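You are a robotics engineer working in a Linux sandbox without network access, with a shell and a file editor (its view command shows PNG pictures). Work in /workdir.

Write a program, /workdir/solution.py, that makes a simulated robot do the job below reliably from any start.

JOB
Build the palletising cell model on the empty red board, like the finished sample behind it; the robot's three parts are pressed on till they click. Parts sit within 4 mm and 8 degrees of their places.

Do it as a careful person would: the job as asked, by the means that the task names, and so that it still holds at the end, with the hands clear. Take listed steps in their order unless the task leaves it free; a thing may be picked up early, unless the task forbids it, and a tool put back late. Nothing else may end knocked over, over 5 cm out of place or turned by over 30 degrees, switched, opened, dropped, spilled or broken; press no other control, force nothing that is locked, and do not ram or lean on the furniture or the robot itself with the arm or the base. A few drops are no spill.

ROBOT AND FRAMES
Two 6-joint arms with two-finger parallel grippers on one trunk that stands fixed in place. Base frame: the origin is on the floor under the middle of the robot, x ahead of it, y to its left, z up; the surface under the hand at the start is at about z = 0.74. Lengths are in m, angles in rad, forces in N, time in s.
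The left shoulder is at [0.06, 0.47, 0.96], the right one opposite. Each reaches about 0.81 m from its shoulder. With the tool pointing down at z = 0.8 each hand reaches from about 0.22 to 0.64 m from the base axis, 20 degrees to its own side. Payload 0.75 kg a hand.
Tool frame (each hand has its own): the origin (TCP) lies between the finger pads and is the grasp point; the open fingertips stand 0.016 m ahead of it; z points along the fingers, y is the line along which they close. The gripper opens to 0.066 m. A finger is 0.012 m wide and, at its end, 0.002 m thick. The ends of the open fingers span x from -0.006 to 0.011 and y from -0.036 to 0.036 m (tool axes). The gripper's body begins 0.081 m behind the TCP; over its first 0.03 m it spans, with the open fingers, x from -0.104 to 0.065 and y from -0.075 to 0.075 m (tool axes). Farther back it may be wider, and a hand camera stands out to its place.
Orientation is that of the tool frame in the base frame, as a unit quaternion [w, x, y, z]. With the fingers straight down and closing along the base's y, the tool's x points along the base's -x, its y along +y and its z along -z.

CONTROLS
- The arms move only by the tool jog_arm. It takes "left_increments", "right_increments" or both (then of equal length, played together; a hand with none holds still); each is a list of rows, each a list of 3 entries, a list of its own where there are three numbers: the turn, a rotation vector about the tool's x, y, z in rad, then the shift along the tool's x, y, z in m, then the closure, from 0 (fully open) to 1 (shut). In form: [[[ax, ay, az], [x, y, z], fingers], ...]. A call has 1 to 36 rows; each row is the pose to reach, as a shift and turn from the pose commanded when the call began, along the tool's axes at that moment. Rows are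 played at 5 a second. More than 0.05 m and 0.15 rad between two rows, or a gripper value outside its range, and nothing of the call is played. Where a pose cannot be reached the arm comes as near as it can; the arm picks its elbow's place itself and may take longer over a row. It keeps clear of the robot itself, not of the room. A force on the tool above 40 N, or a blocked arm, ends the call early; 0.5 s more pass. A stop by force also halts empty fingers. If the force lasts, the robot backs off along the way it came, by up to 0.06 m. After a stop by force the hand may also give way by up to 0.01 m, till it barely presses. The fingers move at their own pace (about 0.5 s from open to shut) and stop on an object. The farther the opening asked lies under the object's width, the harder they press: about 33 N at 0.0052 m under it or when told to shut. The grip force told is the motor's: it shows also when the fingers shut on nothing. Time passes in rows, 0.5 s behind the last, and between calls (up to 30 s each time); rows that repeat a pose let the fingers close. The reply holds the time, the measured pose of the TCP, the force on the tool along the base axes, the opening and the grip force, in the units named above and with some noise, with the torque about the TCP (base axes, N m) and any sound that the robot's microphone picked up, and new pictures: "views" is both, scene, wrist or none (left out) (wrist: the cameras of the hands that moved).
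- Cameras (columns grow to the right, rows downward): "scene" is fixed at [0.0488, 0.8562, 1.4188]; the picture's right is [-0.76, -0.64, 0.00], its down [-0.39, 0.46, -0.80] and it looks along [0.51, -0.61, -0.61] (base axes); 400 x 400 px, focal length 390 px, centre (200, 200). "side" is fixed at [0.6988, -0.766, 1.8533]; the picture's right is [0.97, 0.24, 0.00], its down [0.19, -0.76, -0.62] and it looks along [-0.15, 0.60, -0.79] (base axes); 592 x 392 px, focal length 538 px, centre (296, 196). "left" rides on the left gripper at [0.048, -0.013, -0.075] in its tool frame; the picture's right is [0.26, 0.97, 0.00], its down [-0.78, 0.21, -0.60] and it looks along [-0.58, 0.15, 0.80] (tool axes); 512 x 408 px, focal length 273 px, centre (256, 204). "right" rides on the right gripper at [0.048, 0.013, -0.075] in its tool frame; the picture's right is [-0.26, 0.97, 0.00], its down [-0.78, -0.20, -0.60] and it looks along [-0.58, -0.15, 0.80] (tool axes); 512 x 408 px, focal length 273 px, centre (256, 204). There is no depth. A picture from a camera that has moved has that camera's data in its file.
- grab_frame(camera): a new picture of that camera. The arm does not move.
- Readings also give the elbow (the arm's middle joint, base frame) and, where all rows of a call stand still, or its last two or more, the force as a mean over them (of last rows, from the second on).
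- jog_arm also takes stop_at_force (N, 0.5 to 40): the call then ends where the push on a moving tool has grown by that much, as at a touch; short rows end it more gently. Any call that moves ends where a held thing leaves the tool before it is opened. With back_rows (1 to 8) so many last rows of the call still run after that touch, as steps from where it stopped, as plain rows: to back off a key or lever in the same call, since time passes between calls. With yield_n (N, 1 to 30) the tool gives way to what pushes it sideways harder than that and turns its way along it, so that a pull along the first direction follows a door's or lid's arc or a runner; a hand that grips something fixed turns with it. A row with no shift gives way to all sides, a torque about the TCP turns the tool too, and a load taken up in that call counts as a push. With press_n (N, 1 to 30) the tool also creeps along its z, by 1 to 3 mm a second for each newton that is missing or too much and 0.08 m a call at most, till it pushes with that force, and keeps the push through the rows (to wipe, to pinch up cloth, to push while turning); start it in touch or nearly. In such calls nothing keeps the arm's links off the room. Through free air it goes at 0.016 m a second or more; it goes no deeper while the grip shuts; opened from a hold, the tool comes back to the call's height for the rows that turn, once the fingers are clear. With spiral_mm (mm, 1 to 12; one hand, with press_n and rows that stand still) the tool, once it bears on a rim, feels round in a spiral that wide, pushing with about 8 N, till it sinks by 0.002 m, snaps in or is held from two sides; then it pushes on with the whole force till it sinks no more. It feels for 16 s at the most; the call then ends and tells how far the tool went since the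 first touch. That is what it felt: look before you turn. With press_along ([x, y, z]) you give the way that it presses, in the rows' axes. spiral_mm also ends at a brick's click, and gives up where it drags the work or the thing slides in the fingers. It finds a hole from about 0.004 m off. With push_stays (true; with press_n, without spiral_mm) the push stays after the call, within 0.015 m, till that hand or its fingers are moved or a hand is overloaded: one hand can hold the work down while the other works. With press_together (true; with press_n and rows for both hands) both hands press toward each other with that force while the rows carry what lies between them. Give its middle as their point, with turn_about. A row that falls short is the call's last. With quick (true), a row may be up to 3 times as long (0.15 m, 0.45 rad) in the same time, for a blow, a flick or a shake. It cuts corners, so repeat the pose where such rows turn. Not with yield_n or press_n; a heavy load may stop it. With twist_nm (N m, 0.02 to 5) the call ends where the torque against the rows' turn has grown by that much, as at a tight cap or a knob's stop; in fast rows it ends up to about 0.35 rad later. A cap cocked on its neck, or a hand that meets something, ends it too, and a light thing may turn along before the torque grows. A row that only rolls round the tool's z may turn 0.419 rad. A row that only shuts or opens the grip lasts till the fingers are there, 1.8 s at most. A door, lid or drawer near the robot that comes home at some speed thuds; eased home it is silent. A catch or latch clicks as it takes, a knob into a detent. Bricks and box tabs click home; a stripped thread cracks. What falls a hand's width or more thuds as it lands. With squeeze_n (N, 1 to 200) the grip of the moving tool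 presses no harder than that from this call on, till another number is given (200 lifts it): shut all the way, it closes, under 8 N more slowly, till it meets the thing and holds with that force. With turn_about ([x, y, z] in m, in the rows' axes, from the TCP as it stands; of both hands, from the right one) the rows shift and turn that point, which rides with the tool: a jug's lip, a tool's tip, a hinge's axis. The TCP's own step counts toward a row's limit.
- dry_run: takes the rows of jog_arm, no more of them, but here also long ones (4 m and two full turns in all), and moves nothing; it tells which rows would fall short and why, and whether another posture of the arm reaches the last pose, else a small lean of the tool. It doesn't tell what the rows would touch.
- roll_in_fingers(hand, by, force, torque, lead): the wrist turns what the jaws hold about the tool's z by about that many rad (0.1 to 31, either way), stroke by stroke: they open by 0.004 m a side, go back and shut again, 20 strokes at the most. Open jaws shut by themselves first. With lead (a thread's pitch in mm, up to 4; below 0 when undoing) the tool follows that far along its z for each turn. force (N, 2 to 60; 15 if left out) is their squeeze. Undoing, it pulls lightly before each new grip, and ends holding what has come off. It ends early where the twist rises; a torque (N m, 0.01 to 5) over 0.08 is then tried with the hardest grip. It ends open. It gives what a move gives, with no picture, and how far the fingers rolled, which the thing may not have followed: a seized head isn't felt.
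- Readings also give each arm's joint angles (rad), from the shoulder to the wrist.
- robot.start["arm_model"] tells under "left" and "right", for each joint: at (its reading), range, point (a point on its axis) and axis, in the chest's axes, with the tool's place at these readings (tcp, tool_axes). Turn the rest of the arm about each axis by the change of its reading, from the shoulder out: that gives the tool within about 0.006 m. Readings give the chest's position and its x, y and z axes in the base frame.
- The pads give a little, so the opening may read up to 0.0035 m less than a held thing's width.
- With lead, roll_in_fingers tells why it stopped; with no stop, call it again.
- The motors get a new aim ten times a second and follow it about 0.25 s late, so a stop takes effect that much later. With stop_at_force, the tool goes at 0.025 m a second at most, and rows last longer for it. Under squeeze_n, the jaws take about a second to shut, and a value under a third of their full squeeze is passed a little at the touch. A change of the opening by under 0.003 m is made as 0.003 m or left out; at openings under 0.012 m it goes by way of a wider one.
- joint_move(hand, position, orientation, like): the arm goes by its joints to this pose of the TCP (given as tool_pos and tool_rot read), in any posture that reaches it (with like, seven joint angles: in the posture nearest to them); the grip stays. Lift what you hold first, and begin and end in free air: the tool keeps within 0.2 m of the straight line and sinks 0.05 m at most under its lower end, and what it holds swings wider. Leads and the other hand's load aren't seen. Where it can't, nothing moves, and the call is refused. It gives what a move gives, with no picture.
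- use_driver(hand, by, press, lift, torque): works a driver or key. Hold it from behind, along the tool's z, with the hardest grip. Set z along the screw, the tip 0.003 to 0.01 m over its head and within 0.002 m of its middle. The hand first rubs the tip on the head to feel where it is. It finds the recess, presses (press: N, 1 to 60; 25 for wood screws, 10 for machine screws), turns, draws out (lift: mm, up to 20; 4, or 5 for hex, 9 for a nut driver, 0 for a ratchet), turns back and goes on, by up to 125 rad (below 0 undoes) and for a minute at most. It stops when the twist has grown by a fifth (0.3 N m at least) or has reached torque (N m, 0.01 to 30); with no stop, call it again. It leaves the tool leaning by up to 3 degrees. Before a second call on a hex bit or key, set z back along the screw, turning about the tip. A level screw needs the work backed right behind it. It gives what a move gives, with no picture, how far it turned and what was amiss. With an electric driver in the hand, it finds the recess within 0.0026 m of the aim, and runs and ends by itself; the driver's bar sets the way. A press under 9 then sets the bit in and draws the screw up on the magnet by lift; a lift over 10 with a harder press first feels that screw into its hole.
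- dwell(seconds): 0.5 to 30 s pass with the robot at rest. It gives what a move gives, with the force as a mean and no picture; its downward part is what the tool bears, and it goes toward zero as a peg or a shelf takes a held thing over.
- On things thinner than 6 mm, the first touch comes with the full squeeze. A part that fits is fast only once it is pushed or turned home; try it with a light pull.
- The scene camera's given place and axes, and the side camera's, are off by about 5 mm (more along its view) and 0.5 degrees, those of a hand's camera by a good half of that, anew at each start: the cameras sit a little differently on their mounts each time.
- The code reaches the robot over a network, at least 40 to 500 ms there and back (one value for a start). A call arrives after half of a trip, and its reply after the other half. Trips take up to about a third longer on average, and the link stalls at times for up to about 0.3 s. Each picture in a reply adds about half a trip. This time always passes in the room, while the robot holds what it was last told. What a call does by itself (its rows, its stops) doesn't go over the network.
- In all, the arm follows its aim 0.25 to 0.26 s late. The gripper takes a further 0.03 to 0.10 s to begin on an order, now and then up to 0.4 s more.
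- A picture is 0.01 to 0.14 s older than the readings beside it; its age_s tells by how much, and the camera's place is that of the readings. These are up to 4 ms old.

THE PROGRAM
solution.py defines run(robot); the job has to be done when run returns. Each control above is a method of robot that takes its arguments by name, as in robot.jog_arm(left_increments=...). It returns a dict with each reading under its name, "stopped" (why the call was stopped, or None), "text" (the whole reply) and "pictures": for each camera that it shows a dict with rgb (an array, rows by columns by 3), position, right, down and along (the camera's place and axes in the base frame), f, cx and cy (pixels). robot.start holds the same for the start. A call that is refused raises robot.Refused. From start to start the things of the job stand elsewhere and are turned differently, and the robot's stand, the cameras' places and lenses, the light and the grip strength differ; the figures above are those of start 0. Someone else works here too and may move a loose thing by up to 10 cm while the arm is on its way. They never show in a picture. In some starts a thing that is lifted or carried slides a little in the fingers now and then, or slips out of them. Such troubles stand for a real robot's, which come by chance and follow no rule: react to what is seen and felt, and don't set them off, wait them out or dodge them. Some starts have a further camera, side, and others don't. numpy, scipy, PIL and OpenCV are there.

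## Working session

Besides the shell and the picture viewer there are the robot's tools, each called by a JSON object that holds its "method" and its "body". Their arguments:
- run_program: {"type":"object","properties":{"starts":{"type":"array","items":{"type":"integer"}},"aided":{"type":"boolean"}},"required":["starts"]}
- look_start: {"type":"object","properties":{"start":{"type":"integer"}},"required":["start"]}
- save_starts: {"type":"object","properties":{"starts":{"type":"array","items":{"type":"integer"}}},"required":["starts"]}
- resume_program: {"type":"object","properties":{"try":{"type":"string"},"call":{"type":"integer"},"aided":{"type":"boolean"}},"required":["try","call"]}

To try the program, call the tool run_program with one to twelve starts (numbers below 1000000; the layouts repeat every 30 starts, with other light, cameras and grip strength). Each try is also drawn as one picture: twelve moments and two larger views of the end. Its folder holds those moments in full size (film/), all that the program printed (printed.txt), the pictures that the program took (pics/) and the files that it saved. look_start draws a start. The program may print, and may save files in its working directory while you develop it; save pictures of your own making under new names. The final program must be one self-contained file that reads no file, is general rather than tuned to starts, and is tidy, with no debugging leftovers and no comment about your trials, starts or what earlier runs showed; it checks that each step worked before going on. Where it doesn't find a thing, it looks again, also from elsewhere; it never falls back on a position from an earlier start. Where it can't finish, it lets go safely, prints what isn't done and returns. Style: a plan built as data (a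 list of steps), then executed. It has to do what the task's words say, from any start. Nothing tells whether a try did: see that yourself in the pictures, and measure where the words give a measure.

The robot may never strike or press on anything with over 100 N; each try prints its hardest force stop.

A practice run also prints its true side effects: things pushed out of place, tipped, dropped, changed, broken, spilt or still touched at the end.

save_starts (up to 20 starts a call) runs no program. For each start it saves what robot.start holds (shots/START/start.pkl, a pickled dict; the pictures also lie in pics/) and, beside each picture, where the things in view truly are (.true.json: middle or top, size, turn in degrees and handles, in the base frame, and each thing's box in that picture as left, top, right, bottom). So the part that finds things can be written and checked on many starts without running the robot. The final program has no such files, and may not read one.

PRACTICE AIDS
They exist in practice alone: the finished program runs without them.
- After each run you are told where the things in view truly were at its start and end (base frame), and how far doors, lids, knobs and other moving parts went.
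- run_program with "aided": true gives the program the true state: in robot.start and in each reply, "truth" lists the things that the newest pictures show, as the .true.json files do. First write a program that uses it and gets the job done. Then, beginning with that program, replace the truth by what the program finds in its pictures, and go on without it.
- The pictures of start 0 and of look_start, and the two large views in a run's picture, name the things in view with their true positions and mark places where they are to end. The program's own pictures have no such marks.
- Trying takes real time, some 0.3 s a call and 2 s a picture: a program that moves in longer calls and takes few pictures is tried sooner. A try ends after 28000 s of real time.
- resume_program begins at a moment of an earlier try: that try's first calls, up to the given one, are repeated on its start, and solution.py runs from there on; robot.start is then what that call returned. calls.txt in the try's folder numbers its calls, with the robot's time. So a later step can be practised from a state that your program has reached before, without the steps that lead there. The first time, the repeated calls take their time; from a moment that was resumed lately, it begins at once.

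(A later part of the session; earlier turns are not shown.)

{"method": "run_program", "body": {"starts": [120,123,125,126,131,134,136,139,141,143,149]}}

```text
start 120: the program ran to its end; ended at 2944 s after 1257 calls; force stops 4, the hardest at 44 N; side effects: none; picture: runs/031_start120/film.png
truly, at the start (base frame, m): model board middle [0.518, 0.193, 0.755], turned -92.0 degrees; magazine post middle [0.621, 0.57, 0.798], turned -90.0 degrees; model fence middle [0.653, -0.038, 0.789], turned -18.0 degrees; magazine post middle [0.621, 0.522, 0.798], turned -90.0 degrees; model fence middle [0.638, -0.086, 0.789], turned -18.0 degrees; magazine post middle [0.62, 0.474, 0.798], turned -90.0 degrees; model fence middle [0.622, -0.133, 0.789], turned -18.0 degrees; model beacon middle [0.62, 0.426, 0.798], turned -90.0 degrees; model pallet middle [0.465, -0.066, 0.748], turned -111.0 degrees; model cabinet middle [0.35, 0.21, 0.783], turned 55.0 degrees; model wheel middle [0.463, 0.459, 0.752], turned 120.0 degrees; model wheel middle [0.786, 0.57, 0.752], turned -126.0 degrees; model wheel middle [0.679, 0.277, 0.752], turned 33.0 degrees; model wheel middle [0.508, 0.62, 0.752], turned -105.0 degrees; model wheel middle [0.378, 0.523, 0.752], turned 44.0 degrees; robot base middle [0.36, -0.242, 0.763], turned 24.0 degrees
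truly, at the end (base frame, m): model board middle [0.525, 0.189, 0.755], turned -90.0 degrees; magazine post middle [0.465, 0.327, 0.806], turned 97.0 degrees; model fence middle [0.547, 0.035, 0.797], turned 0.0 degrees; magazine post middle [0.507, 0.304, 0.806], turned -13.0 degrees; model fence middle [0.617, 0.132, 0.797], turned 90.0 degrees; magazine post middle [0.465, 0.28, 0.806], turned -56.0 degrees; model fence middle [0.62, 0.23, 0.797], turned 90.0 degrees; model beacon middle [0.616, 0.052, 0.806], turned 125.0 degrees; model pallet middle [0.49, 0.091, 0.764], turned -90.0 degrees; model cabinet middle [0.595, 0.318, 0.799], turned -90.0 degrees; model wheel middle [0.478, 0.304, 0.83], turned -148.0 degrees; model wheel middle [0.465, 0.091, 0.784], turned 139.0 degrees; model wheel middle [0.514, 0.093, 0.784], turned 88.0 degrees; model wheel middle [0.48, 0.302, 0.782], turned -152.0 degrees; model wheel middle [0.482, 0.298, 0.806], turned 14.0 degrees; robot base middle [0.376, 0.161, 0.763], turned -54.0 degrees
magazine wheel 1: the wheel does not lie as it seemed to
magazine wheel 3: it does not sit right any more
pallet wheel 2: the wheel does not lie in the fingers as it seemed to
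magazine wheel 3: it does not sit right any more
pallet wheel 1: it does not sit right any more
forearm: it does not sit right any more
pallet wheel 1: stopped in row 8 (left hand): the force on the tool passed its limit at 40 N (the readings are from after the stop); the commanded pose is now the measured one
pallet wheel 1: stopped in row 6 (left hand): the force on the tool passed its limit at 42 N (the readings are from after the stop); the commanded pose is now the measured one
pallet wheel 2: it does not sit right any more
upper arm: it does not sit right any more
pallet wheel 2: stopped in row 6 (right hand): the force on the tool passed its limit at 40 N (the readings are from after the stop); the commanded pose is now the measured one
pallet wheel 2: stopped in row 6 (left hand): the force on the tool passed its limit at 44 N (the readings are from after the stop); the commanded pose is now the measured one
pallet wheel 2: the wheel does not lie as it seemed to
Not done: upper arm, forearm

start 123: the program ran to its end; ended at 1829 s after 865 calls; force stops 0; side effects: none; picture: runs/031_start123/film.png
truly, at the start (base frame, m): model board middle [0.531, 0.019, 0.755], turned -85.0 degrees; magazine post middle [0.601, 0.408, 0.798], turned -89.0 degrees; model fence middle [0.623, -0.272, 0.789], turned 5.0 degrees; magazine post middle [0.602, 0.36, 0.798], turned -89.0 degrees; model fence middle [0.627, -0.322, 0.789], turned 5.0 degrees; magazine post middle [0.603, 0.312, 0.798], turned -89.0 degrees; model fence middle [0.631, -0.372, 0.789], turned 5.0 degrees; model beacon middle [0.604, 0.264, 0.798], turned -89.0 degrees; model pallet middle [0.49, -0.257, 0.748], turned -103.0 degrees; model cabinet middle [0.686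, 0.284, 0.783], turned -158.0 degrees; model wheel middle [0.519, 0.447, 0.752], turned 93.0 degrees; model wheel middle [0.336, 0.285, 0.752], turned 5.0 degrees; model wheel middle [0.522, 0.358, 0.752], turned 113.0 degrees; model wheel middle [0.343, 0.449, 0.752], turned 175.0 degrees; model wheel middle [0.347, 0.137, 0.752], turned 77.0 degrees; robot base middle [0.343, -0.263, 0.763], turned -32.0 degrees
truly, at the end (base frame, m): model board middle [0.531, 0.019, 0.755], turned -85.0 degrees; magazine post middle [0.503, 0.131, 0.806], turned -99.0 degrees; model fence middle [0.619, 0.067, 0.797], turned 95.0 degrees; magazine post middle [0.46, 0.151, 0.806], turned -115.0 degrees; model fence middle [0.628, -0.03, 0.797], turned 96.0 degrees; magazine post middle [0.464, 0.104, 0.806], turned 170.0 degrees; model fence middle [0.567, -0.133, 0.797], turned 5.0 degrees; model beacon middle [0.634, -0.11, 0.806], turned -129.0 degrees; model pallet middle [0.506, -0.082, 0.764], turned -84.0 degrees; model cabinet middle [0.591, 0.153, 0.799], turned -85.0 degrees; model wheel middle [0.474, 0.129, 0.806], turned 45.0 degrees; model wheel middle [0.475, 0.13, 0.83], turned -18.0 degrees; model wheel middle [0.528, -0.08, 0.784], turned -112.0 degrees; model wheel middle [0.481, -0.083, 0.784], turned -36.0 degrees; model wheel middle [0.474, 0.129, 0.782], turned 85.0 degrees; robot base middle [0.495, 0.027, 0.78], turned -84.0 degrees
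cabinet: the cabinet does not lie as it seemed to
The model is built.

start 125: the program ran to its end; ended at 2167 s after 904 calls; force stops 0; side effects: none; picture: runs/031_start125/film.png
truly, at the start (base frame, m): model board middle [0.503, -0.003, 0.755], turned -93.0 degrees; magazine post middle [0.588, 0.399, 0.798], turned -103.0 degrees; model fence middle [0.628, -0.237, 0.789], turned 7.0 degrees; magazine post middle [0.578, 0.352, 0.798], turned -103.0 degrees; model fence middle [0.634, -0.287, 0.789], turned 7.0 degrees; magazine post middle [0.567, 0.305, 0.798], turned -103.0 degrees; model fence middle [0.639, -0.337, 0.789], turned 7.0 degrees; model beacon middle [0.557, 0.258, 0.798], turned -103.0 degrees; model pallet middle [0.483, -0.228, 0.748], turned -92.0 degrees; model cabinet middle [0.722, 0.347, 0.783], turned 83.0 degrees; model wheel middle [0.336, 0.14, 0.752], turned 154.0 degrees; model wheel middle [0.347, 0.36, 0.752], turned -163.0 degrees; model wheel middle [0.338, 0.27, 0.752], turned -7.0 degrees; model wheel middle [0.732, 0.429, 0.752], turned 48.0 degrees; model wheel middle [0.663, 0.211, 0.752], turned 177.0 degrees; robot base middle [0.714, -0.414, 0.763], turned 107.0 degrees
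truly, at the end (base frame, m): model board middle [0.503, -0.003, 0.755], turned -93.0 degrees; magazine post middle [0.45, 0.091, 0.806], turned -48.0 degrees; model fence middle [0.592, -0.067, 0.797], turned 87.0 degrees; magazine post middle [0.492, 0.113, 0.806], turned -145.0 degrees; model fence middle [0.598, 0.031, 0.797], turned 87.0 degrees; magazine post middle [0.453, 0.139, 0.806], turned -139.0 degrees; model fence middle [0.516, -0.158, 0.797], turned -4.0 degrees; model beacon middle [0.585, -0.146, 0.806], turned -139.0 degrees; model pallet middle [0.463, -0.099, 0.764], turned 87.0 degrees; model cabinet middle [0.582, 0.12, 0.799], turned -93.0 degrees; model wheel middle [0.466, 0.114, 0.806], turned 166.0 degrees; model wheel middle [0.465, 0.114, 0.83], turned 145.0 degrees; model wheel middle [0.465, 0.114, 0.782], turned -14.0 degrees; model wheel middle [0.486, -0.101, 0.784], turned 19.0 degrees; model wheel middle [0.439, -0.098, 0.784], turned 138.0 degrees; robot base middle [0.469, 0.011, 0.78], turned -93.0 degrees
fence 1: there is no room to take the fence that way
forearm: that is out of the arm's reach
The model is built.

start 126: the program ran to its end; ended at 2476 s after 1009 calls; force stops 0; side effects: none; picture: runs/031_start126/film.png
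truly, at the start (base frame, m): model board middle [0.491, -0.022, 0.755], turned -93.0 degrees; magazine post middle [0.607, 0.333, 0.798], turned -123.0 degrees; model fence middle [0.613, -0.25, 0.789], turned 11.0 degrees; magazine post middle [0.581, 0.293, 0.798], turned -123.0 degrees; model fence middle [0.622, -0.299, 0.789], turned 11.0 degrees; magazine post middle [0.555, 0.253, 0.798], turned -123.0 degrees; model fence middle [0.632, -0.348, 0.789], turned 11.0 degrees; model beacon middle [0.529, 0.212, 0.798], turned -123.0 degrees; model pallet middle [0.437, -0.248, 0.748], turned -98.0 degrees; model cabinet middle [0.663, -0.096, 0.783], turned 164.0 degrees; model wheel middle [0.636, 0.403, 0.752], turned 88.0 degrees; model wheel middle [0.419, 0.382, 0.752], turned -86.0 degrees; model wheel middle [0.559, 0.41, 0.752], turned -120.0 degrees; model wheel middle [0.356, 0.238, 0.752], turned -120.0 degrees; model wheel middle [0.697, 0.324, 0.752], turned -153.0 degrees; robot base middle [0.436, -0.355, 0.763], turned 135.0 degrees
truly, at the end (base frame, m): model board middle [0.491, -0.022, 0.755], turned -93.0 degrees; magazine post middle [0.478, 0.094, 0.806], turned -149.0 degrees; model fence middle [0.58, -0.084, 0.797], turned 87.0 degrees; magazine post middle [0.436, 0.071, 0.806], turned -150.0 degrees; model fence middle [0.585, 0.014, 0.797], turned 87.0 degrees; magazine post middle [0.439, 0.119, 0.806], turned -152.0 degrees; model fence middle [0.505, -0.177, 0.797], turned -3.0 degrees; model beacon middle [0.574, -0.164, 0.806], turned 101.0 degrees; model pallet middle [0.451, -0.118, 0.764], turned -93.0 degrees; model cabinet middle [0.569, 0.103, 0.799], turned -93.0 degrees; model wheel middle [0.475, -0.121,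 0.784], turned 166.0 degrees; model wheel middle [0.448, 0.093, 0.806], turned -119.0 degrees; model wheel middle [0.451, 0.093, 0.83], turned -157.0 degrees; model wheel middle [0.449, 0.093, 0.782], turned -134.0 degrees; model wheel middle [0.426, -0.117, 0.784], turned -170.0 degrees; robot base middle [0.456, -0.009, 0.78], turned -93.0 degrees
magazine wheel 3: it does not sit right any more
The model is built.

start 131: the program ran to its end; ended at 1855 s after 869 calls; force stops 0; side effects: none; picture: runs/031_start131/film.png
truly, at the start (base frame, m): model board middle [0.441, 0.042, 0.755], turned 164.0 degrees; magazine post middle [0.618, 0.393, 0.798], turned -94.0 degrees; model fence middle [0.568, -0.182, 0.789], turned 3.0 degrees; magazine post middle [0.614, 0.345, 0.798], turned -94.0 degrees; model fence middle [0.57, -0.232, 0.789], turned 3.0 degrees; magazine post middle [0.61, 0.297, 0.798], turned -94.0 degrees; model fence middle [0.573, -0.282, 0.789], turned 3.0 degrees; model beacon middle [0.607, 0.25, 0.798], turned -94.0 degrees; model pallet middle [0.395, -0.183, 0.748], turned -64.0 degrees; model cabinet middle [0.293, 0.272, 0.783], turned -147.0 degrees; model wheel middle [0.399, 0.469, 0.752], turned 4.0 degrees; model wheel middle [0.39, 0.539, 0.752], turned 169.0 degrees; model wheel middle [0.732, 0.424, 0.752], turned -4.0 degrees; model wheel middle [0.574, 0.492, 0.752], turned 79.0 degrees; model wheel middle [0.503, 0.343, 0.752], turned -26.0 degrees; robot base middle [0.298, -0.24, 0.763], turned 178.0 degrees
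truly, at the end (base frame, m): model board middle [0.44, 0.042, 0.755], turned 164.0 degrees; magazine post middle [0.545, 0.073, 0.806], turned 175.0 degrees; model fence middle [0.286, 0.063, 0.797], turned 74.0 degrees; magazine post middle [0.556, 0.027, 0.806], turned 119.0 degrees; model fence middle [0.359, -0.031, 0.797], turned -16.0 degrees; magazine post middle [0.59, 0.06, 0.806], turned -166.0 degrees; model fence middle [0.454, -0.058, 0.797], turned -16.0 degrees; model beacon middle [0.283, -0.007, 0.806], turned -29.0 degrees; model pallet middle [0.356, 0.103, 0.764], turned 164.0 degrees; model cabinet middle [0.544, -0.063, 0.799], turned 164.0 degrees; model wheel middle [0.563, 0.054, 0.806], turned -180.0 degrees; model wheel middle [0.563, 0.053, 0.782], turned -36.0 degrees; model wheel middle [0.362, 0.126, 0.784], turned 108.0 degrees; model wheel middle [0.349, 0.078, 0.784], turned 17.0 degrees; model wheel middle [0.563, 0.053, 0.83], turned -104.0 degrees; robot base middle [0.462, 0.072, 0.78], turned 164.0 degrees
The model is built.

start 134: the program ran to its end; ended at 312 s after 174 calls; force stops 30, the hardest at 40 N; side effects: none; picture: runs/031_start134/film.png
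truly, at the start (base frame, m): model board middle [0.573, 0.085, 0.755], turned -91.0 degrees; magazine post middle [0.632, 0.471, 0.798], turned -92.0 degrees; model fence middle [0.69, -0.187, 0.789], turned -16.0 degrees; magazine post middle [0.63, 0.423, 0.798], turned -92.0 degrees; model fence middle [0.676, -0.236, 0.789], turned -16.0 degrees; magazine post middle [0.629, 0.375, 0.798], turned -92.0 degrees; model fence middle [0.662, -0.284, 0.789], turned -16.0 degrees; model beacon middle [0.627, 0.327, 0.798], turned -92.0 degrees; model pallet middle [0.527, -0.157, 0.748], turned -92.0 degrees; model cabinet middle [0.403, 0.326, 0.783], turned -52.0 degrees; model wheel middle [0.38, 0.446, 0.752], turned 118.0 degrees; model wheel middle [0.715, 0.318, 0.752], turned -175.0 degrees; model wheel middle [0.381, 0.253, 0.752], turned 92.0 degrees; model wheel middle [0.618, 0.595, 0.752], turned 98.0 degrees; model wheel middle [0.49, 0.552, 0.752], turned 170.0 degrees; robot base middle [0.502, -0.243, 0.763], turned 91.0 degrees
truly, at the end (base frame, m): model board middle [0.573, 0.085, 0.755], turned -91.0 degrees; magazine post middle [0.632, 0.471, 0.798], turned -92.0 degrees; model fence middle [0.69, -0.187, 0.789], turned -16.0 degrees; magazine post middle [0.63, 0.423, 0.798], turned -92.0 degrees; model fence middle [0.676, -0.236, 0.789], turned -16.0 degrees; magazine post middle [0.58, 0.235, 0.766], turned -85.0 degrees; model fence middle [0.662, -0.284, 0.789], turned -16.0 degrees; model beacon middle [0.627, 0.327, 0.798], turned -92.0 degrees; model pallet middle [0.527, -0.157, 0.748], turned -92.0 degrees; model cabinet middle [0.403, 0.326, 0.783], turned -52.0 degrees; model wheel middle [0.537, 0.207, 0.83], turned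 49.0 degrees; model wheel middle [0.715, 0.318, 0.752], turned -175.0 degrees; model wheel middle [0.532, 0.203, 0.806], turned -179.0 degrees; model wheel middle [0.618, 0.595, 0.752], turned 98.0 degrees; model wheel middle [0.529, 0.201, 0.782], turned 125.0 degrees; robot base middle [0.502, -0.243, 0.763], turned 91.0 degrees
e
post 1: stopped in row 3 (left hand): the force on the tool passed its limit at 40 N (the readings are from after the stop); the commanded pose is now the measured one
post 1: stopped in row 5 (left hand): the force on the tool passed its limit at 40 N (the readings are from after the stop); the commanded pose is now the measured one
post 1: stopped (left hand): the force on the tool passed its limit at 40 N (the readings are from after the stop); the commanded pose is now the measured one
post 1: stopped in row 5 (left hand): the force on the tool passed its limit at 40 N (the readings are from after the stop); the commanded pose is now the measured one
post 1: stopped in row 6 (left hand): the force on the tool passed its limit at 40 N (the readings are from after the stop); the commanded pose is now the measured one
post 1: stopped in row 5 (left hand): the force on the tool passed its limit at 40 N (the readings are from after the stop); the commanded pose is now the measured one
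post 1: stopped (left hand): the force on the tool passed its limit at 40 N (the readings are from after the stop); the commanded pose is now the measured one
post 1: stopped (left hand): the force on the tool passed its limit at 40 N (the readings are from after the stop); the commanded pose is now the measured one
post 1: stopped in row 4 (left hand): the force on the tool passed its limit at 40 N (the readings are from after the stop); the commanded pose is now the measured one
post 1: stopped in row 1 (left hand): the force on the tool passed its limit at 40 N (the readings are from after the stop); the commanded pose is now the measured one
post 1: stopped in row 3 (left hand): the force on the tool passed its limit at 40 N (the readings are from after the stop); the commanded pose is now the measured one
post 1: stopped in row 3 (left hand): the force on the tool passed its limit at 40 N (the readings are from after the stop); the commanded pose is now the measured one
post 1: stopped in row 4 (left hand): the force on the tool passed its limit at 40 N (the readings are from after the stop); the commanded pose is now the measured one
post 1: stopped in row 3 (left hand): the force on the tool passed its limit at 40 N (the readings are from after the stop); the commanded pose is now the measured one
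the post 1 cannot be set down
Not done: post 1, post 2, post 3, pallet, pallet wheel 1, pallet wheel 2, base, beacon, cabinet, fence 1, fence 2, fence 3, upper arm, forearm

start 136: the program ran to its end; ended at 1890 s after 793 calls; force stops 0; side effects: none; picture: runs/031_start136/film.png
truly, at the start (base frame, m): model board middle [0.476, 0.072, 0.755], turned -168.0 degrees; magazine post middle [0.609, 0.493, 0.798], turned -89.0 degrees; model fence middle [0.659, -0.164, 0.789], turned 1.0 degrees; magazine post middle [0.61, 0.445, 0.798], turned -89.0 degrees; model fence middle [0.66, -0.214, 0.789], turned 1.0 degrees; magazine post middle [0.611, 0.397, 0.798], turned -89.0 degrees; model fence middle [0.661, -0.264, 0.789], turned 1.0 degrees; model beacon middle [0.612, 0.349, 0.798], turned -89.0 degrees; model pallet middle [0.468, -0.162, 0.748], turned -112.0 degrees; model cabinet middle [0.384, 0.292, 0.783], turned -167.0 degrees; model wheel middle [0.355, 0.359, 0.752], turned 27.0 degrees; model wheel middle [0.406, 0.575, 0.752], turned 47.0 degrees; model wheel middle [0.655, 0.285, 0.752], turned -1.0 degrees; model wheel middle [0.748, 0.413, 0.752], turned -128.0 degrees; model wheel middle [0.468, 0.351, 0.752], turned -37.0 degrees; robot base middle [0.544, -0.256, 0.763], turned 73.0 degrees
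truly, at the end (base frame, m): model board middle [0.476, 0.072, 0.755], turned -168.0 degrees; magazine post middle [0.599, 0.157, 0.806], turned 26.0 degrees; model fence middle [0.33, 0.019, 0.797], turned 102.0 degrees; magazine post middle [0.553, 0.148, 0.806], turned 45.0 degrees; model fence middle [0.533, -0.01, 0.797], turned 12.0 degrees; magazine post middle [0.584, 0.113, 0.806], turned -49.0 degrees; model fence middle [0.438, -0.03, 0.797], turned 12.0 degrees; model beacon middle [0.359, -0.044, 0.806], turned 29.0 degrees; model pallet middle [0.372, 0.086, 0.764], turned 12.0 degrees; model cabinet middle [0.616, 0.028, 0.799], turned -168.0 degrees; model wheel middle [0.58, 0.14, 0.806], turned 177.0 degrees; model wheel middle [0.579, 0.14, 0.782], turned 158.0 degrees; model wheel middle [0.368, 0.112, 0.784], turned -154.0 degrees; model wheel middle [0.377, 0.063, 0.784], turned 85.0 degrees; model wheel middle [0.579, 0.14, 0.83], turned 106.0 degrees; robot base middle [0.48, 0.109, 0.78], turned -168.0 degrees
The model is built.

start 139: the program ran to its end; ended at 1886 s after 838 calls; force stops 0; side effects: none; picture: runs/031_start139/film.png
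truly, at the start (base frame, m): model board middle [0.493, 0.093, 0.755], turned -89.0 degrees; magazine post middle [0.682, 0.509, 0.798], turned -106.0 degrees; model fence middle [0.637, -0.136, 0.789], turned -7.0 degrees; magazine post middle [0.669, 0.463, 0.798], turned -106.0 degrees; model fence middle [0.631, -0.185, 0.789], turned -7.0 degrees; magazine post middle [0.656, 0.417, 0.798], turned -106.0 degrees; model fence middle [0.625, -0.235, 0.789], turned -7.0 degrees; model beacon middle [0.643, 0.37, 0.798], turned -106.0 degrees; model pallet middle [0.477, -0.128, 0.748], turned -85.0 degrees; model cabinet middle [0.304, 0.166, 0.783], turned 102.0 degrees; model wheel middle [0.499, 0.405, 0.752], turned -147.0 degrees; model wheel middle [0.575, 0.314, 0.752], turned -87.0 degrees; model wheel middle [0.654, 0.223, 0.752], turned -7.0 degrees; model wheel middle [0.368, 0.334, 0.752], turned -10.0 degrees; model wheel middle [0.42, 0.403, 0.752], turned 39.0 degrees; robot base middle [0.526, -0.227, 0.763], turned -104.0 degrees
truly, at the end (base frame, m): model board middle [0.493, 0.093, 0.755], turned -89.0 degrees; magazine post middle [0.432, 0.231, 0.806], turned 60.0 degrees; model fence middle [0.584, 0.134, 0.797], turned 91.0 degrees; magazine post middle [0.473, 0.208, 0.806], turned 76.0 degrees; model fence middle [0.517, -0.061, 0.797], turned 1.0 degrees; magazine post middle [0.433, 0.184, 0.806], turned 77.0 degrees; model fence middle [0.585, 0.037, 0.797], turned 91.0 degrees; model beacon middle [0.585, -0.043, 0.806], turned -90.0 degrees; model pallet middle [0.459, -0.005, 0.764], turned -89.0 degrees; model cabinet middle [0.562, 0.222, 0.799], turned -89.0 degrees; model wheel middle [0.444, 0.207, 0.806], turned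 -167.0 degrees; model wheel middle [0.443, 0.207, 0.83], turned -124.0 degrees; model wheel middle [0.435, -0.006, 0.784], turned 30.0 degrees; model wheel middle [0.484, -0.004, 0.784], turned 132.0 degrees; model wheel middle [0.444, 0.207, 0.782], turned 3.0 degrees; robot base middle [0.457, 0.105, 0.78], turned -89.0 degrees
The model is built.

start 141: the program ran to its end; ended at 1990 s after 821 calls; force stops 0; side effects: none; picture: runs/031_start141/film.png
truly, at the start (base frame, m): model board middle [0.458, 0.064, 0.755], turned -92.0 degrees; magazine post middle [0.584, 0.461, 0.798], turned -93.0 degrees; model fence middle [0.605, -0.176, 0.789], turned -8.0 degrees; magazine post middle [0.582, 0.413, 0.798], turned -93.0 degrees; model fence middle [0.599, -0.225, 0.789], turned -8.0 degrees; magazine post middle [0.579, 0.365, 0.798], turned -93.0 degrees; model fence middle [0.592, -0.275, 0.789], turned -8.0 degrees; model beacon middle [0.577, 0.317, 0.798], turned -93.0 degrees; model pallet middle [0.44, -0.169, 0.748], turned -76.0 degrees; model cabinet middle [0.628, 0.101, 0.783], turned 139.0 degrees; model wheel middle [0.288, 0.24, 0.752], turned -152.0 degrees; model wheel middle [0.625, 0.214, 0.752], turned -14.0 degrees; model wheel middle [0.447, 0.329, 0.752], turned 17.0 degrees; model wheel middle [0.456, 0.476, 0.752], turned 161.0 degrees; model wheel middle [0.376, 0.322, 0.752], turned 38.0 degrees; robot base middle [0.711, -0.344, 0.763], turned 23.0 degrees
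truly, at the end (base frame, m): model board middle [0.458, 0.064, 0.755], turned -92.0 degrees; magazine post middle [0.444, 0.179, 0.806], turned -91.0 degrees; model fence middle [0.552, 0.101, 0.797], turned 88.0 degrees; magazine post middle [0.402, 0.157, 0.806], turned -47.0 degrees; model fence middle [0.549, 0.003, 0.797], turned 88.0 degrees; magazine post middle [0.404, 0.204, 0.806], turned -107.0 degrees; model fence middle [0.475, -0.091, 0.797], turned -2.0 degrees; model beacon middle [0.544, -0.077, 0.806], turned -62.0 degrees; model pallet middle [0.42, -0.034, 0.764], turned 88.0 degrees; model cabinet middle [0.534, 0.189, 0.799], turned -92.0 degrees; model wheel middle [0.417, 0.18, 0.806], turned -148.0 degrees; model wheel middle [0.396, -0.032, 0.784], turned 8.0 degrees; model wheel middle [0.417, 0.179, 0.83], turned 20.0 degrees; model wheel middle [0.445, -0.034, 0.784], turned -47.0 degrees; model wheel middle [0.417, 0.18, 0.782], turned 16.0 degrees; robot base middle [0.424, 0.077, 0.78], turned -92.0 degrees
The model is built.

start 143: the program ran to its end; ended at 3557 s after 1511 calls; force stops 8, the hardest at 42 N; side effects: none; picture: runs/031_start143/film.png
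truly, at the start (base frame, m): model board middle [0.519, 0.068, 0.755], turned -88.0 degrees; magazine post middle [0.611, 0.448, 0.798], turned -95.0 degrees; model fence middle [0.649, -0.184, 0.789], turned 0.0 degrees; magazine post middle [0.606, 0.4, 0.798], turned -95.0 degrees; model fence middle [0.649, -0.234, 0.789], turned 0.0 degrees; magazine post middle [0.602, 0.352, 0.798], turned -95.0 degrees; model fence middle [0.648, -0.284, 0.789], turned 0.0 degrees; model beacon middle [0.598, 0.304, 0.798], turned -95.0 degrees; model pallet middle [0.477, -0.2, 0.748], turned 95.0 degrees; model cabinet middle [0.356, 0.045, 0.783], turned -104.0 degrees; model wheel middle [0.425, 0.512, 0.752], turned -134.0 degrees; model wheel middle [0.734, 0.484, 0.752], turned -121.0 degrees; model wheel middle [0.347, 0.12, 0.752], turned -80.0 degrees; model wheel middle [0.503, 0.309, 0.752], turned -33.0 degrees; model wheel middle [0.498, 0.452, 0.752], turned 48.0 degrees; robot base middle [0.632, -0.399, 0.763], turned 178.0 degrees
truly, at the end (base frame, m): model board middle [0.54, 0.058, 0.755], turned -80.0 degrees; magazine post middle [0.459, 0.184, 0.806], turned -136.0 degrees; model fence middle [0.624, 0.112, 0.797], turned 100.0 degrees; magazine post middle [0.503, 0.168, 0.806], turned 62.0 degrees; model fence middle [0.641, 0.015, 0.797], turned 100.0 degrees; magazine post middle [0.468, 0.138, 0.806], turned -24.0 degrees; model fence middle [0.588, -0.091, 0.797], turned 10.0 degrees; model beacon middle [0.652, -0.064, 0.806], turned 154.0 degrees; model pallet middle [0.352, -0.018, 0.788], turned -117.0 degrees; model cabinet middle [0.59, 0.196, 0.799], turned -80.0 degrees; model wheel middle [0.477, 0.163, 0.782], turned -157.0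 degrees; model wheel middle [0.612, -0.009, 0.768], turned -8.0 degrees; model wheel middle [0.189, -0.093, 0.058], turned 46.0 degrees; model wheel middle [0.478, 0.164, 0.83], turned 63.0 degrees; model wheel middle [0.477, 0.164, 0.806], turned -13.0 degrees; robot base middle [0.504, 0.064, 0.78], turned -81.0 degrees
pallet: there is nothing between the fingers
upper arm: there is nothing between the fingers
upper arm: the upper arm does not lie as it seemed to
upper arm: the upper arm does not lie as it seemed to
pallet wheel 1: it does not sit right any more
pallet wheel 2: it does not sit right any more
pallet wheel 2: stopped in row 18 (right hand): the arm was blocked; the commanded pose is now the measured one
pallet wheel 2: something is in the fingers' way
pallet wheel 2: the wheel does not lie as it seemed to
pallet wheel 2: stopped in row 6 (right hand): the force on the tool passed its limit at 40 N (the readings are from after the stop); the commanded pose is now the measured one
pallet wheel 2: there is nothing between the fingers
magazine wheel 3: it does not sit right any more
pallet: it does not sit right any more
beacon: it does not sit right any more
fence 1: it does not sit right any more
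fence 2: it does not sit right any more
fence 3: it does not sit right any more
pallet: stopped in row 22 (right hand): the arm was blocked; the commanded pose is now the measured one
pallet: stopped in row 8 (right hand): the force on the tool passed its limit at 40 N (the readings are from after the stop); the commanded pose is now the measured one
pallet: the pallet does not lie as it seemed to
pallet: stopped in row 10 (right hand): the force on the tool passed its limit at 42 N (the readings are from after the stop); the commanded pose is now the measured one
pallet: stopped in row 11 (right hand): the force on the tool passed its limit at 40 N (the readings are from after the stop); the commanded pose is now the measured one
pallet: stopped in row 11 (right hand): the force on the tool passed its limit at 40 N (the readings are from after the stop); the commanded pose is now the measured one
pallet: stopped in row 10 (right hand): the force on the tool passed its limit at 40 N (the readings are from after the stop); the commanded pose is now the measured one
pallet: stopped in row 11 (right hand): the force on the tool passed its limit at 40 N (the readings are from after the stop); the commanded pose is now the measured one
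Not done: pallet, pallet wheel 1, pallet wheel 2, fence 2

start 149: the program ran to its end; ended at 1856 s after 857 calls; force stops 0; side effects: none; picture: runs/031_start149/film.png
truly, at the start (base frame, m): model board middle [0.526, 0.083, 0.755], turned -93.0 degrees; magazine post middle [0.561, 0.462, 0.798], turned -88.0 degrees; model fence middle [0.589, -0.138, 0.789], turned 0.0 degrees; magazine post middle [0.562, 0.414, 0.798], turned -88.0 degrees; model fence middle [0.589, -0.188, 0.789], turned 0.0 degrees; magazine post middle [0.564, 0.366, 0.798], turned -88.0 degrees; model fence middle [0.59, -0.238, 0.789], turned 0.0 degrees; model beacon middle [0.566, 0.318, 0.798], turned -88.0 degrees; model pallet middle [0.455, -0.189, 0.748], turned -44.0 degrees; model cabinet middle [0.424, 0.381, 0.783], turned 70.0 degrees; model wheel middle [0.689, 0.577, 0.752], turned -46.0 degrees; model wheel middle [0.409, 0.305, 0.752], turned 63.0 degrees; model wheel middle [0.34, 0.14, 0.752], turned 15.0 degrees; model wheel middle [0.495, 0.603, 0.752], turned 29.0 degrees; model wheel middle [0.746, 0.398, 0.752], turned -160.0 degrees; robot base middle [0.694, -0.195, 0.763], turned 148.0 degrees
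truly, at the end (base frame, m): model board middle [0.526, 0.083, 0.755], turned -93.0 degrees; magazine post middle [0.476, 0.225, 0.806], turned 27.0 degrees; model fence middle [0.62, 0.118, 0.797], turned -93.0 degrees; magazine post middle [0.515, 0.199, 0.806], turned -109.0 degrees; model fence middle [0.615, 0.02, 0.797], turned 87.0 degrees; magazine post middle [0.473, 0.178, 0.806], turned -34.0 degrees; model fence middle [0.54, -0.071, 0.797], turned -3.0 degrees; model beacon middle [0.609, -0.06, 0.806], turned -34.0 degrees; model pallet middle [0.486, -0.013, 0.764], turned -93.0 degrees; model cabinet middle [0.605, 0.207, 0.799], turned -93.0 degrees; model wheel middle [0.51, -0.015, 0.784], turned -118.0 degrees; model wheel middle [0.485, 0.2, 0.83], turned 133.0 degrees; model wheel middle [0.485, 0.2, 0.782], turned 41.0 degrees; model wheel middle [0.485, 0.2, 0.806], turned -25.0 degrees; model wheel middle [0.462, -0.011, 0.784], turned -135.0 degrees; robot base middle [0.492, 0.097, 0.78], turned -93.0 degrees
cabinet: the cabinet does not lie as it seemed to
The model is built.
```

```bash
cd /workdir; cat dev/lg.sh; W=190 sh dev/lg.sh 031_start134 "next_pick \(|> pick|> put|lower|holds|take w|TEXT|REFUSED|! |False|Error|END|hand_over|hunt|audit|MISS| post " | head -60
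```

```text
#!/bin/sh
# lg.sh run [pattern] : condensed log
grep -v "'stops so far[^']*'\]" /workdir/runs/$1/log.txt | cut -c1-${W:-175} | grep -E "${2:-next_pick \(|lower|misfit|push|TEXT|REFUSED|! |False|Error|END|hand_over|hunt|inspect|relocate}"
[26 50s c16 w84] > hunt
[26 50s c21 w116] < next_pick ('magazine wheel 1', 'wheel@[507.3 539.7 752.3]', np.float64(0.0), 'Put')
[26 50s c21 w116] > pick wheel@[507.3 539.7 752.3] left pad[ 0.  0. 13.] z[ 0.  0. -1.] w41 c0.0
[33 80s c21 w132]  take width 39.2 pad off [-0.5 -0.2 -0.3] tilt 0
[35 85s c22 w135]  MISS l [-2.5 -0.3 -3.2] of [ 0.  0. 15.] F [ 6.2  1.8 -1.7] lag [ 1.1 -5.6 -0.8  0.5 -0.1  2.7]
[36 85s c22 w137] > put wheel@[504.5 539.9 782.2]
[46 104s c23 w159]  lower wheel sunk -0.7/0 doubt 0.47 from [ 0.5 -0.3  5.5] to [-0.2  0.1  0.7] turn [-0.2 -0.2 -0.1] tilt 1
[49 106s c24 w164]  holds wheel True [ 0.2  0.7 -0.4 -0.7  0.1  0.4]
[54 113s c24 w171] holds wheel True [-0.1  0.7 -0.7 -0.6  0.1  0.3]
[54 113s c25 w173] < next_pick ('magazine wheel 2', 'wheel@[385.2 246.4 752.2]', np.float64(0.1), 'Put')
[54 113s c25 w173] > pick wheel@[385.2 246.4 752.2] left pad[ 0.  0. 13.] z[ 0.  0. -1.] w41 c0.0
[63 131s c26 w186]  take width 39.2 pad off [ 0.1 -0.3 -0. ] tilt 0
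[66 135s c26 w192] > put wheel@[383.5 245.9 785. ]
[79 159s c28 w214]  lower wheel sunk -1.2/0 doubt 0.58 from [0.7 0.1 5. ] to [ 0.2 -0.4  1.2] turn [-0.  -0.2 -0.1] tilt 1
[82 162s c29 w217]  holds wheel True [ 0.   1.   0.2  0.3 -0.4  0.6]
[87 170s c30 w222] holds wheel True [-0.2  0.9  0.6  0.4 -0.4  0.5]
[87 170s c30 w222] < next_pick ('magazine wheel 3', 'wheel@[391.8 438.7 752.3]', np.float64(0.1), 'Put')
[87 170s c30 w222] > pick wheel@[391.8 438.7 752.3] left pad[-0.  0. 13.] z[-0.1 -0.1 -1. ] w41 c0.0
[95 186s c30 w231]  take width 39.2 pad off [ 0.2  0.3 -0.3] tilt 10
[98 191s c31 w235] > put wheel@[389.7 439.8 785.5]
[109 212s c32 w254]  lower wheel sunk -1.4/0 doubt 0.57 from [-0.2  0.   4.4] to [-0.2 -0.1  1.4] turn [0.  0.3 0.2] tilt 10
[112 215s c33 w257]  holds wheel True [-0.3  0.7  0.7  0.  -0.2 -0.1]
[117 222s c34 w262] holds wheel True [-0.4  0.7  1.   0.2 -0.2 -0.2]
[117 222s c34 w263] < next_pick ('post 1', 'post@[637.7 356.8 797.9]', np.float64(0.5), 'Put')
[117 222s c34 w263] > pick post@[637.7 356.8 797.9] left pad[ 0.  0. 95.] z[ 0.  0. -1.] w10 c0.5
[119 226s c35 w266]  v30 l post True 0.75 n47 [ 0.1 -0.  -0.1  0.  -0.3 -0.1] 
[121 230s c35 w268]  MISS l [-1.7  0.3 -4.4] of [  0.3  -0.4 -25.2] F [-9.2  1.3 -4.3] lag [ 2.1 -6.5 -1.3 -1.  -1.4 -2.5]
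[123 232s c35 w270]  v31 l post True 0.79 n64 [-0.2 -0.1 -0.1 -0.1 -0.  -0.1] 
[126 238s c35 w273]  take width 8.6 pad off [ 0.   0.4 -0.6] tilt 0
[128 242s c35 w277]  MISS l [-0.2  0.3 -4.2] of [ 0. -0. 30.] F [ 2.8 -0.5 -2.6] lag [ 1.4 -9.3 -0.6 -0.3  0.8 -3.1]
[129 242s c36 w279]  v32 l post True 0.90 n64 [ 0.4 -0.1 -0.   0.   0.7 -0. ] 
[129 242s c36 w279] > put post@[636.1 356.9 841.4]
[132 252s c36 w286]  TEXT jog_arm ['stopped in row 9 (left hand): the force on the tool passed its limit at 40 N (the readings are from after the stop); the commanded pose is now the measure
[132 252s c36 w286] ! put Trouble('stopped in row 9 (left hand): the force on the tool passed its limit at 40 N (the readings are from after the stop); the commanded pose is now the measured
[133 253s c37 w287]  TEXT jog_arm ['stopped in row 2 (left hand): the force on the tool passed its limit at 40 N (the readings are from after the stop); the commanded pose is now the measure
[133 253s c37 w287] ! recover Trouble('stopped in row 2 (left hand): the force on the tool passed its limit at 40 N (the readings are from after the stop); the commanded pose is now the meas
[133 253s c37 w287] > put post@[555.4 194.5 906.2]
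[134 254s c37 w288]  TEXT jog_arm ['stopped in row 2 (left hand): the force on the tool passed its limit at 40 N (the readings are from after the stop); the commanded pose is now the measure
[134 254s c37 w288] ! put Trouble('stopped in row 2 (left hand): the force on the tool passed its limit at 40 N (the readings are from after the stop); the commanded pose is now the measured
[135 255s c37 w289]  TEXT jog_arm ['stopped in row 3 (left hand): the force on the tool passed its limit at 40 N (the readings are from after the stop); the commanded pose is now the measure
[135 255s c37 w289] ! recover Trouble('stopped in row 3 (left hand): the force on the tool passed its limit at 40 N (the readings are from after the stop); the commanded pose is now the meas
[135 255s c37 w289] > put post@[542.7 202.2 908. ]
[136 256s c37 w290]  TEXT jog_arm ['stopped in row 3 (left hand): the force on the tool passed its limit at 40 N (the readings are from after the stop); the commanded pose is now the measure
[136 256s c37 w290] ! put Trouble('stopped in row 3 (left hand): the force on the tool passed its limit at 40 N (the readings are from after the stop); the commanded pose is now the measured
[137 258s c37 w291]  TEXT jog_arm ['stopped in row 3 (left hand): the force on the tool passed its limit at 40 N (the readings are from after the stop); the commanded pose is now the measure
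[137 258s c37 w291] ! recover Trouble('stopped in row 3 (left hand): the force on the tool passed its limit at 40 N (the readings are from after the stop); the commanded pose is now the meas
[137 258s c37 w291] > put post@[529.  212.1 912. ]
[138 259s c37 w292]  TEXT jog_arm ['stopped in row 5 (left hand): the force on the tool passed its limit at 40 N (the readings are from after the stop); the commanded pose is now the measure
[138 259s c37 w292] ! put Trouble('stopped in row 5 (left hand): the force on the tool passed its limit at 40 N (the readings are from after the stop); the commanded pose is now the measured
[138 259s c37 w292] > put post@[527.7 214.5 918.2]
[139 261s c37 w294]   TEXT joint_move ['stopped (left hand): the force on the tool passed its limit at 40 N (the readings are from after the stop); the commanded pose is now the measured one
[139 261s c37 w294]  ! move_joints Trouble('stopped (left hand): the force on the tool passed its limit at 40 N (the readings are from after the stop); the commanded pose is now the measured
[139 261s c37 w294] ! put Trouble('stopped (left hand): the force on the tool passed its limit at 40 N (the readings are from after the stop); the commanded pose is now the measured one')
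[140 262s c37 w295]  TEXT jog_arm ['stopped in row 4 (left hand): the force on the tool passed its limit at 40 N (the readings are from after the stop); the commanded pose is now the measure
[140 262s c37 w295] ! recover Trouble('stopped in row 4 (left hand): the force on the tool passed its limit at 40 N (the readings are from after the stop); the commanded pose is now the meas
[140 262s c37 w295] > put post@[526.6 218.3 900.8]
[141 264s c37 w296]  TEXT jog_arm ['stopped in row 5 (left hand): the force on the tool passed its limit at 40 N (the readings are from after the stop); the commanded pose is now the measure
[141 264s c37 w296] ! put Trouble('stopped in row 5 (left hand): the force on the tool passed its limit at 40 N (the readings are from after the stop); the commanded pose is now the measured
[142 265s c37 w297]  TEXT jog_arm ['stopped in row 3 (left hand): the force on the tool passed its limit at 40 N (the readings are from after the stop); the commanded pose is now the measure
[142 265s c37 w297] ! recover Trouble('stopped in row 3 (left hand): the force on the tool passed its limit at 40 N (the readings are from after the stop); the commanded pose is now the meas
```

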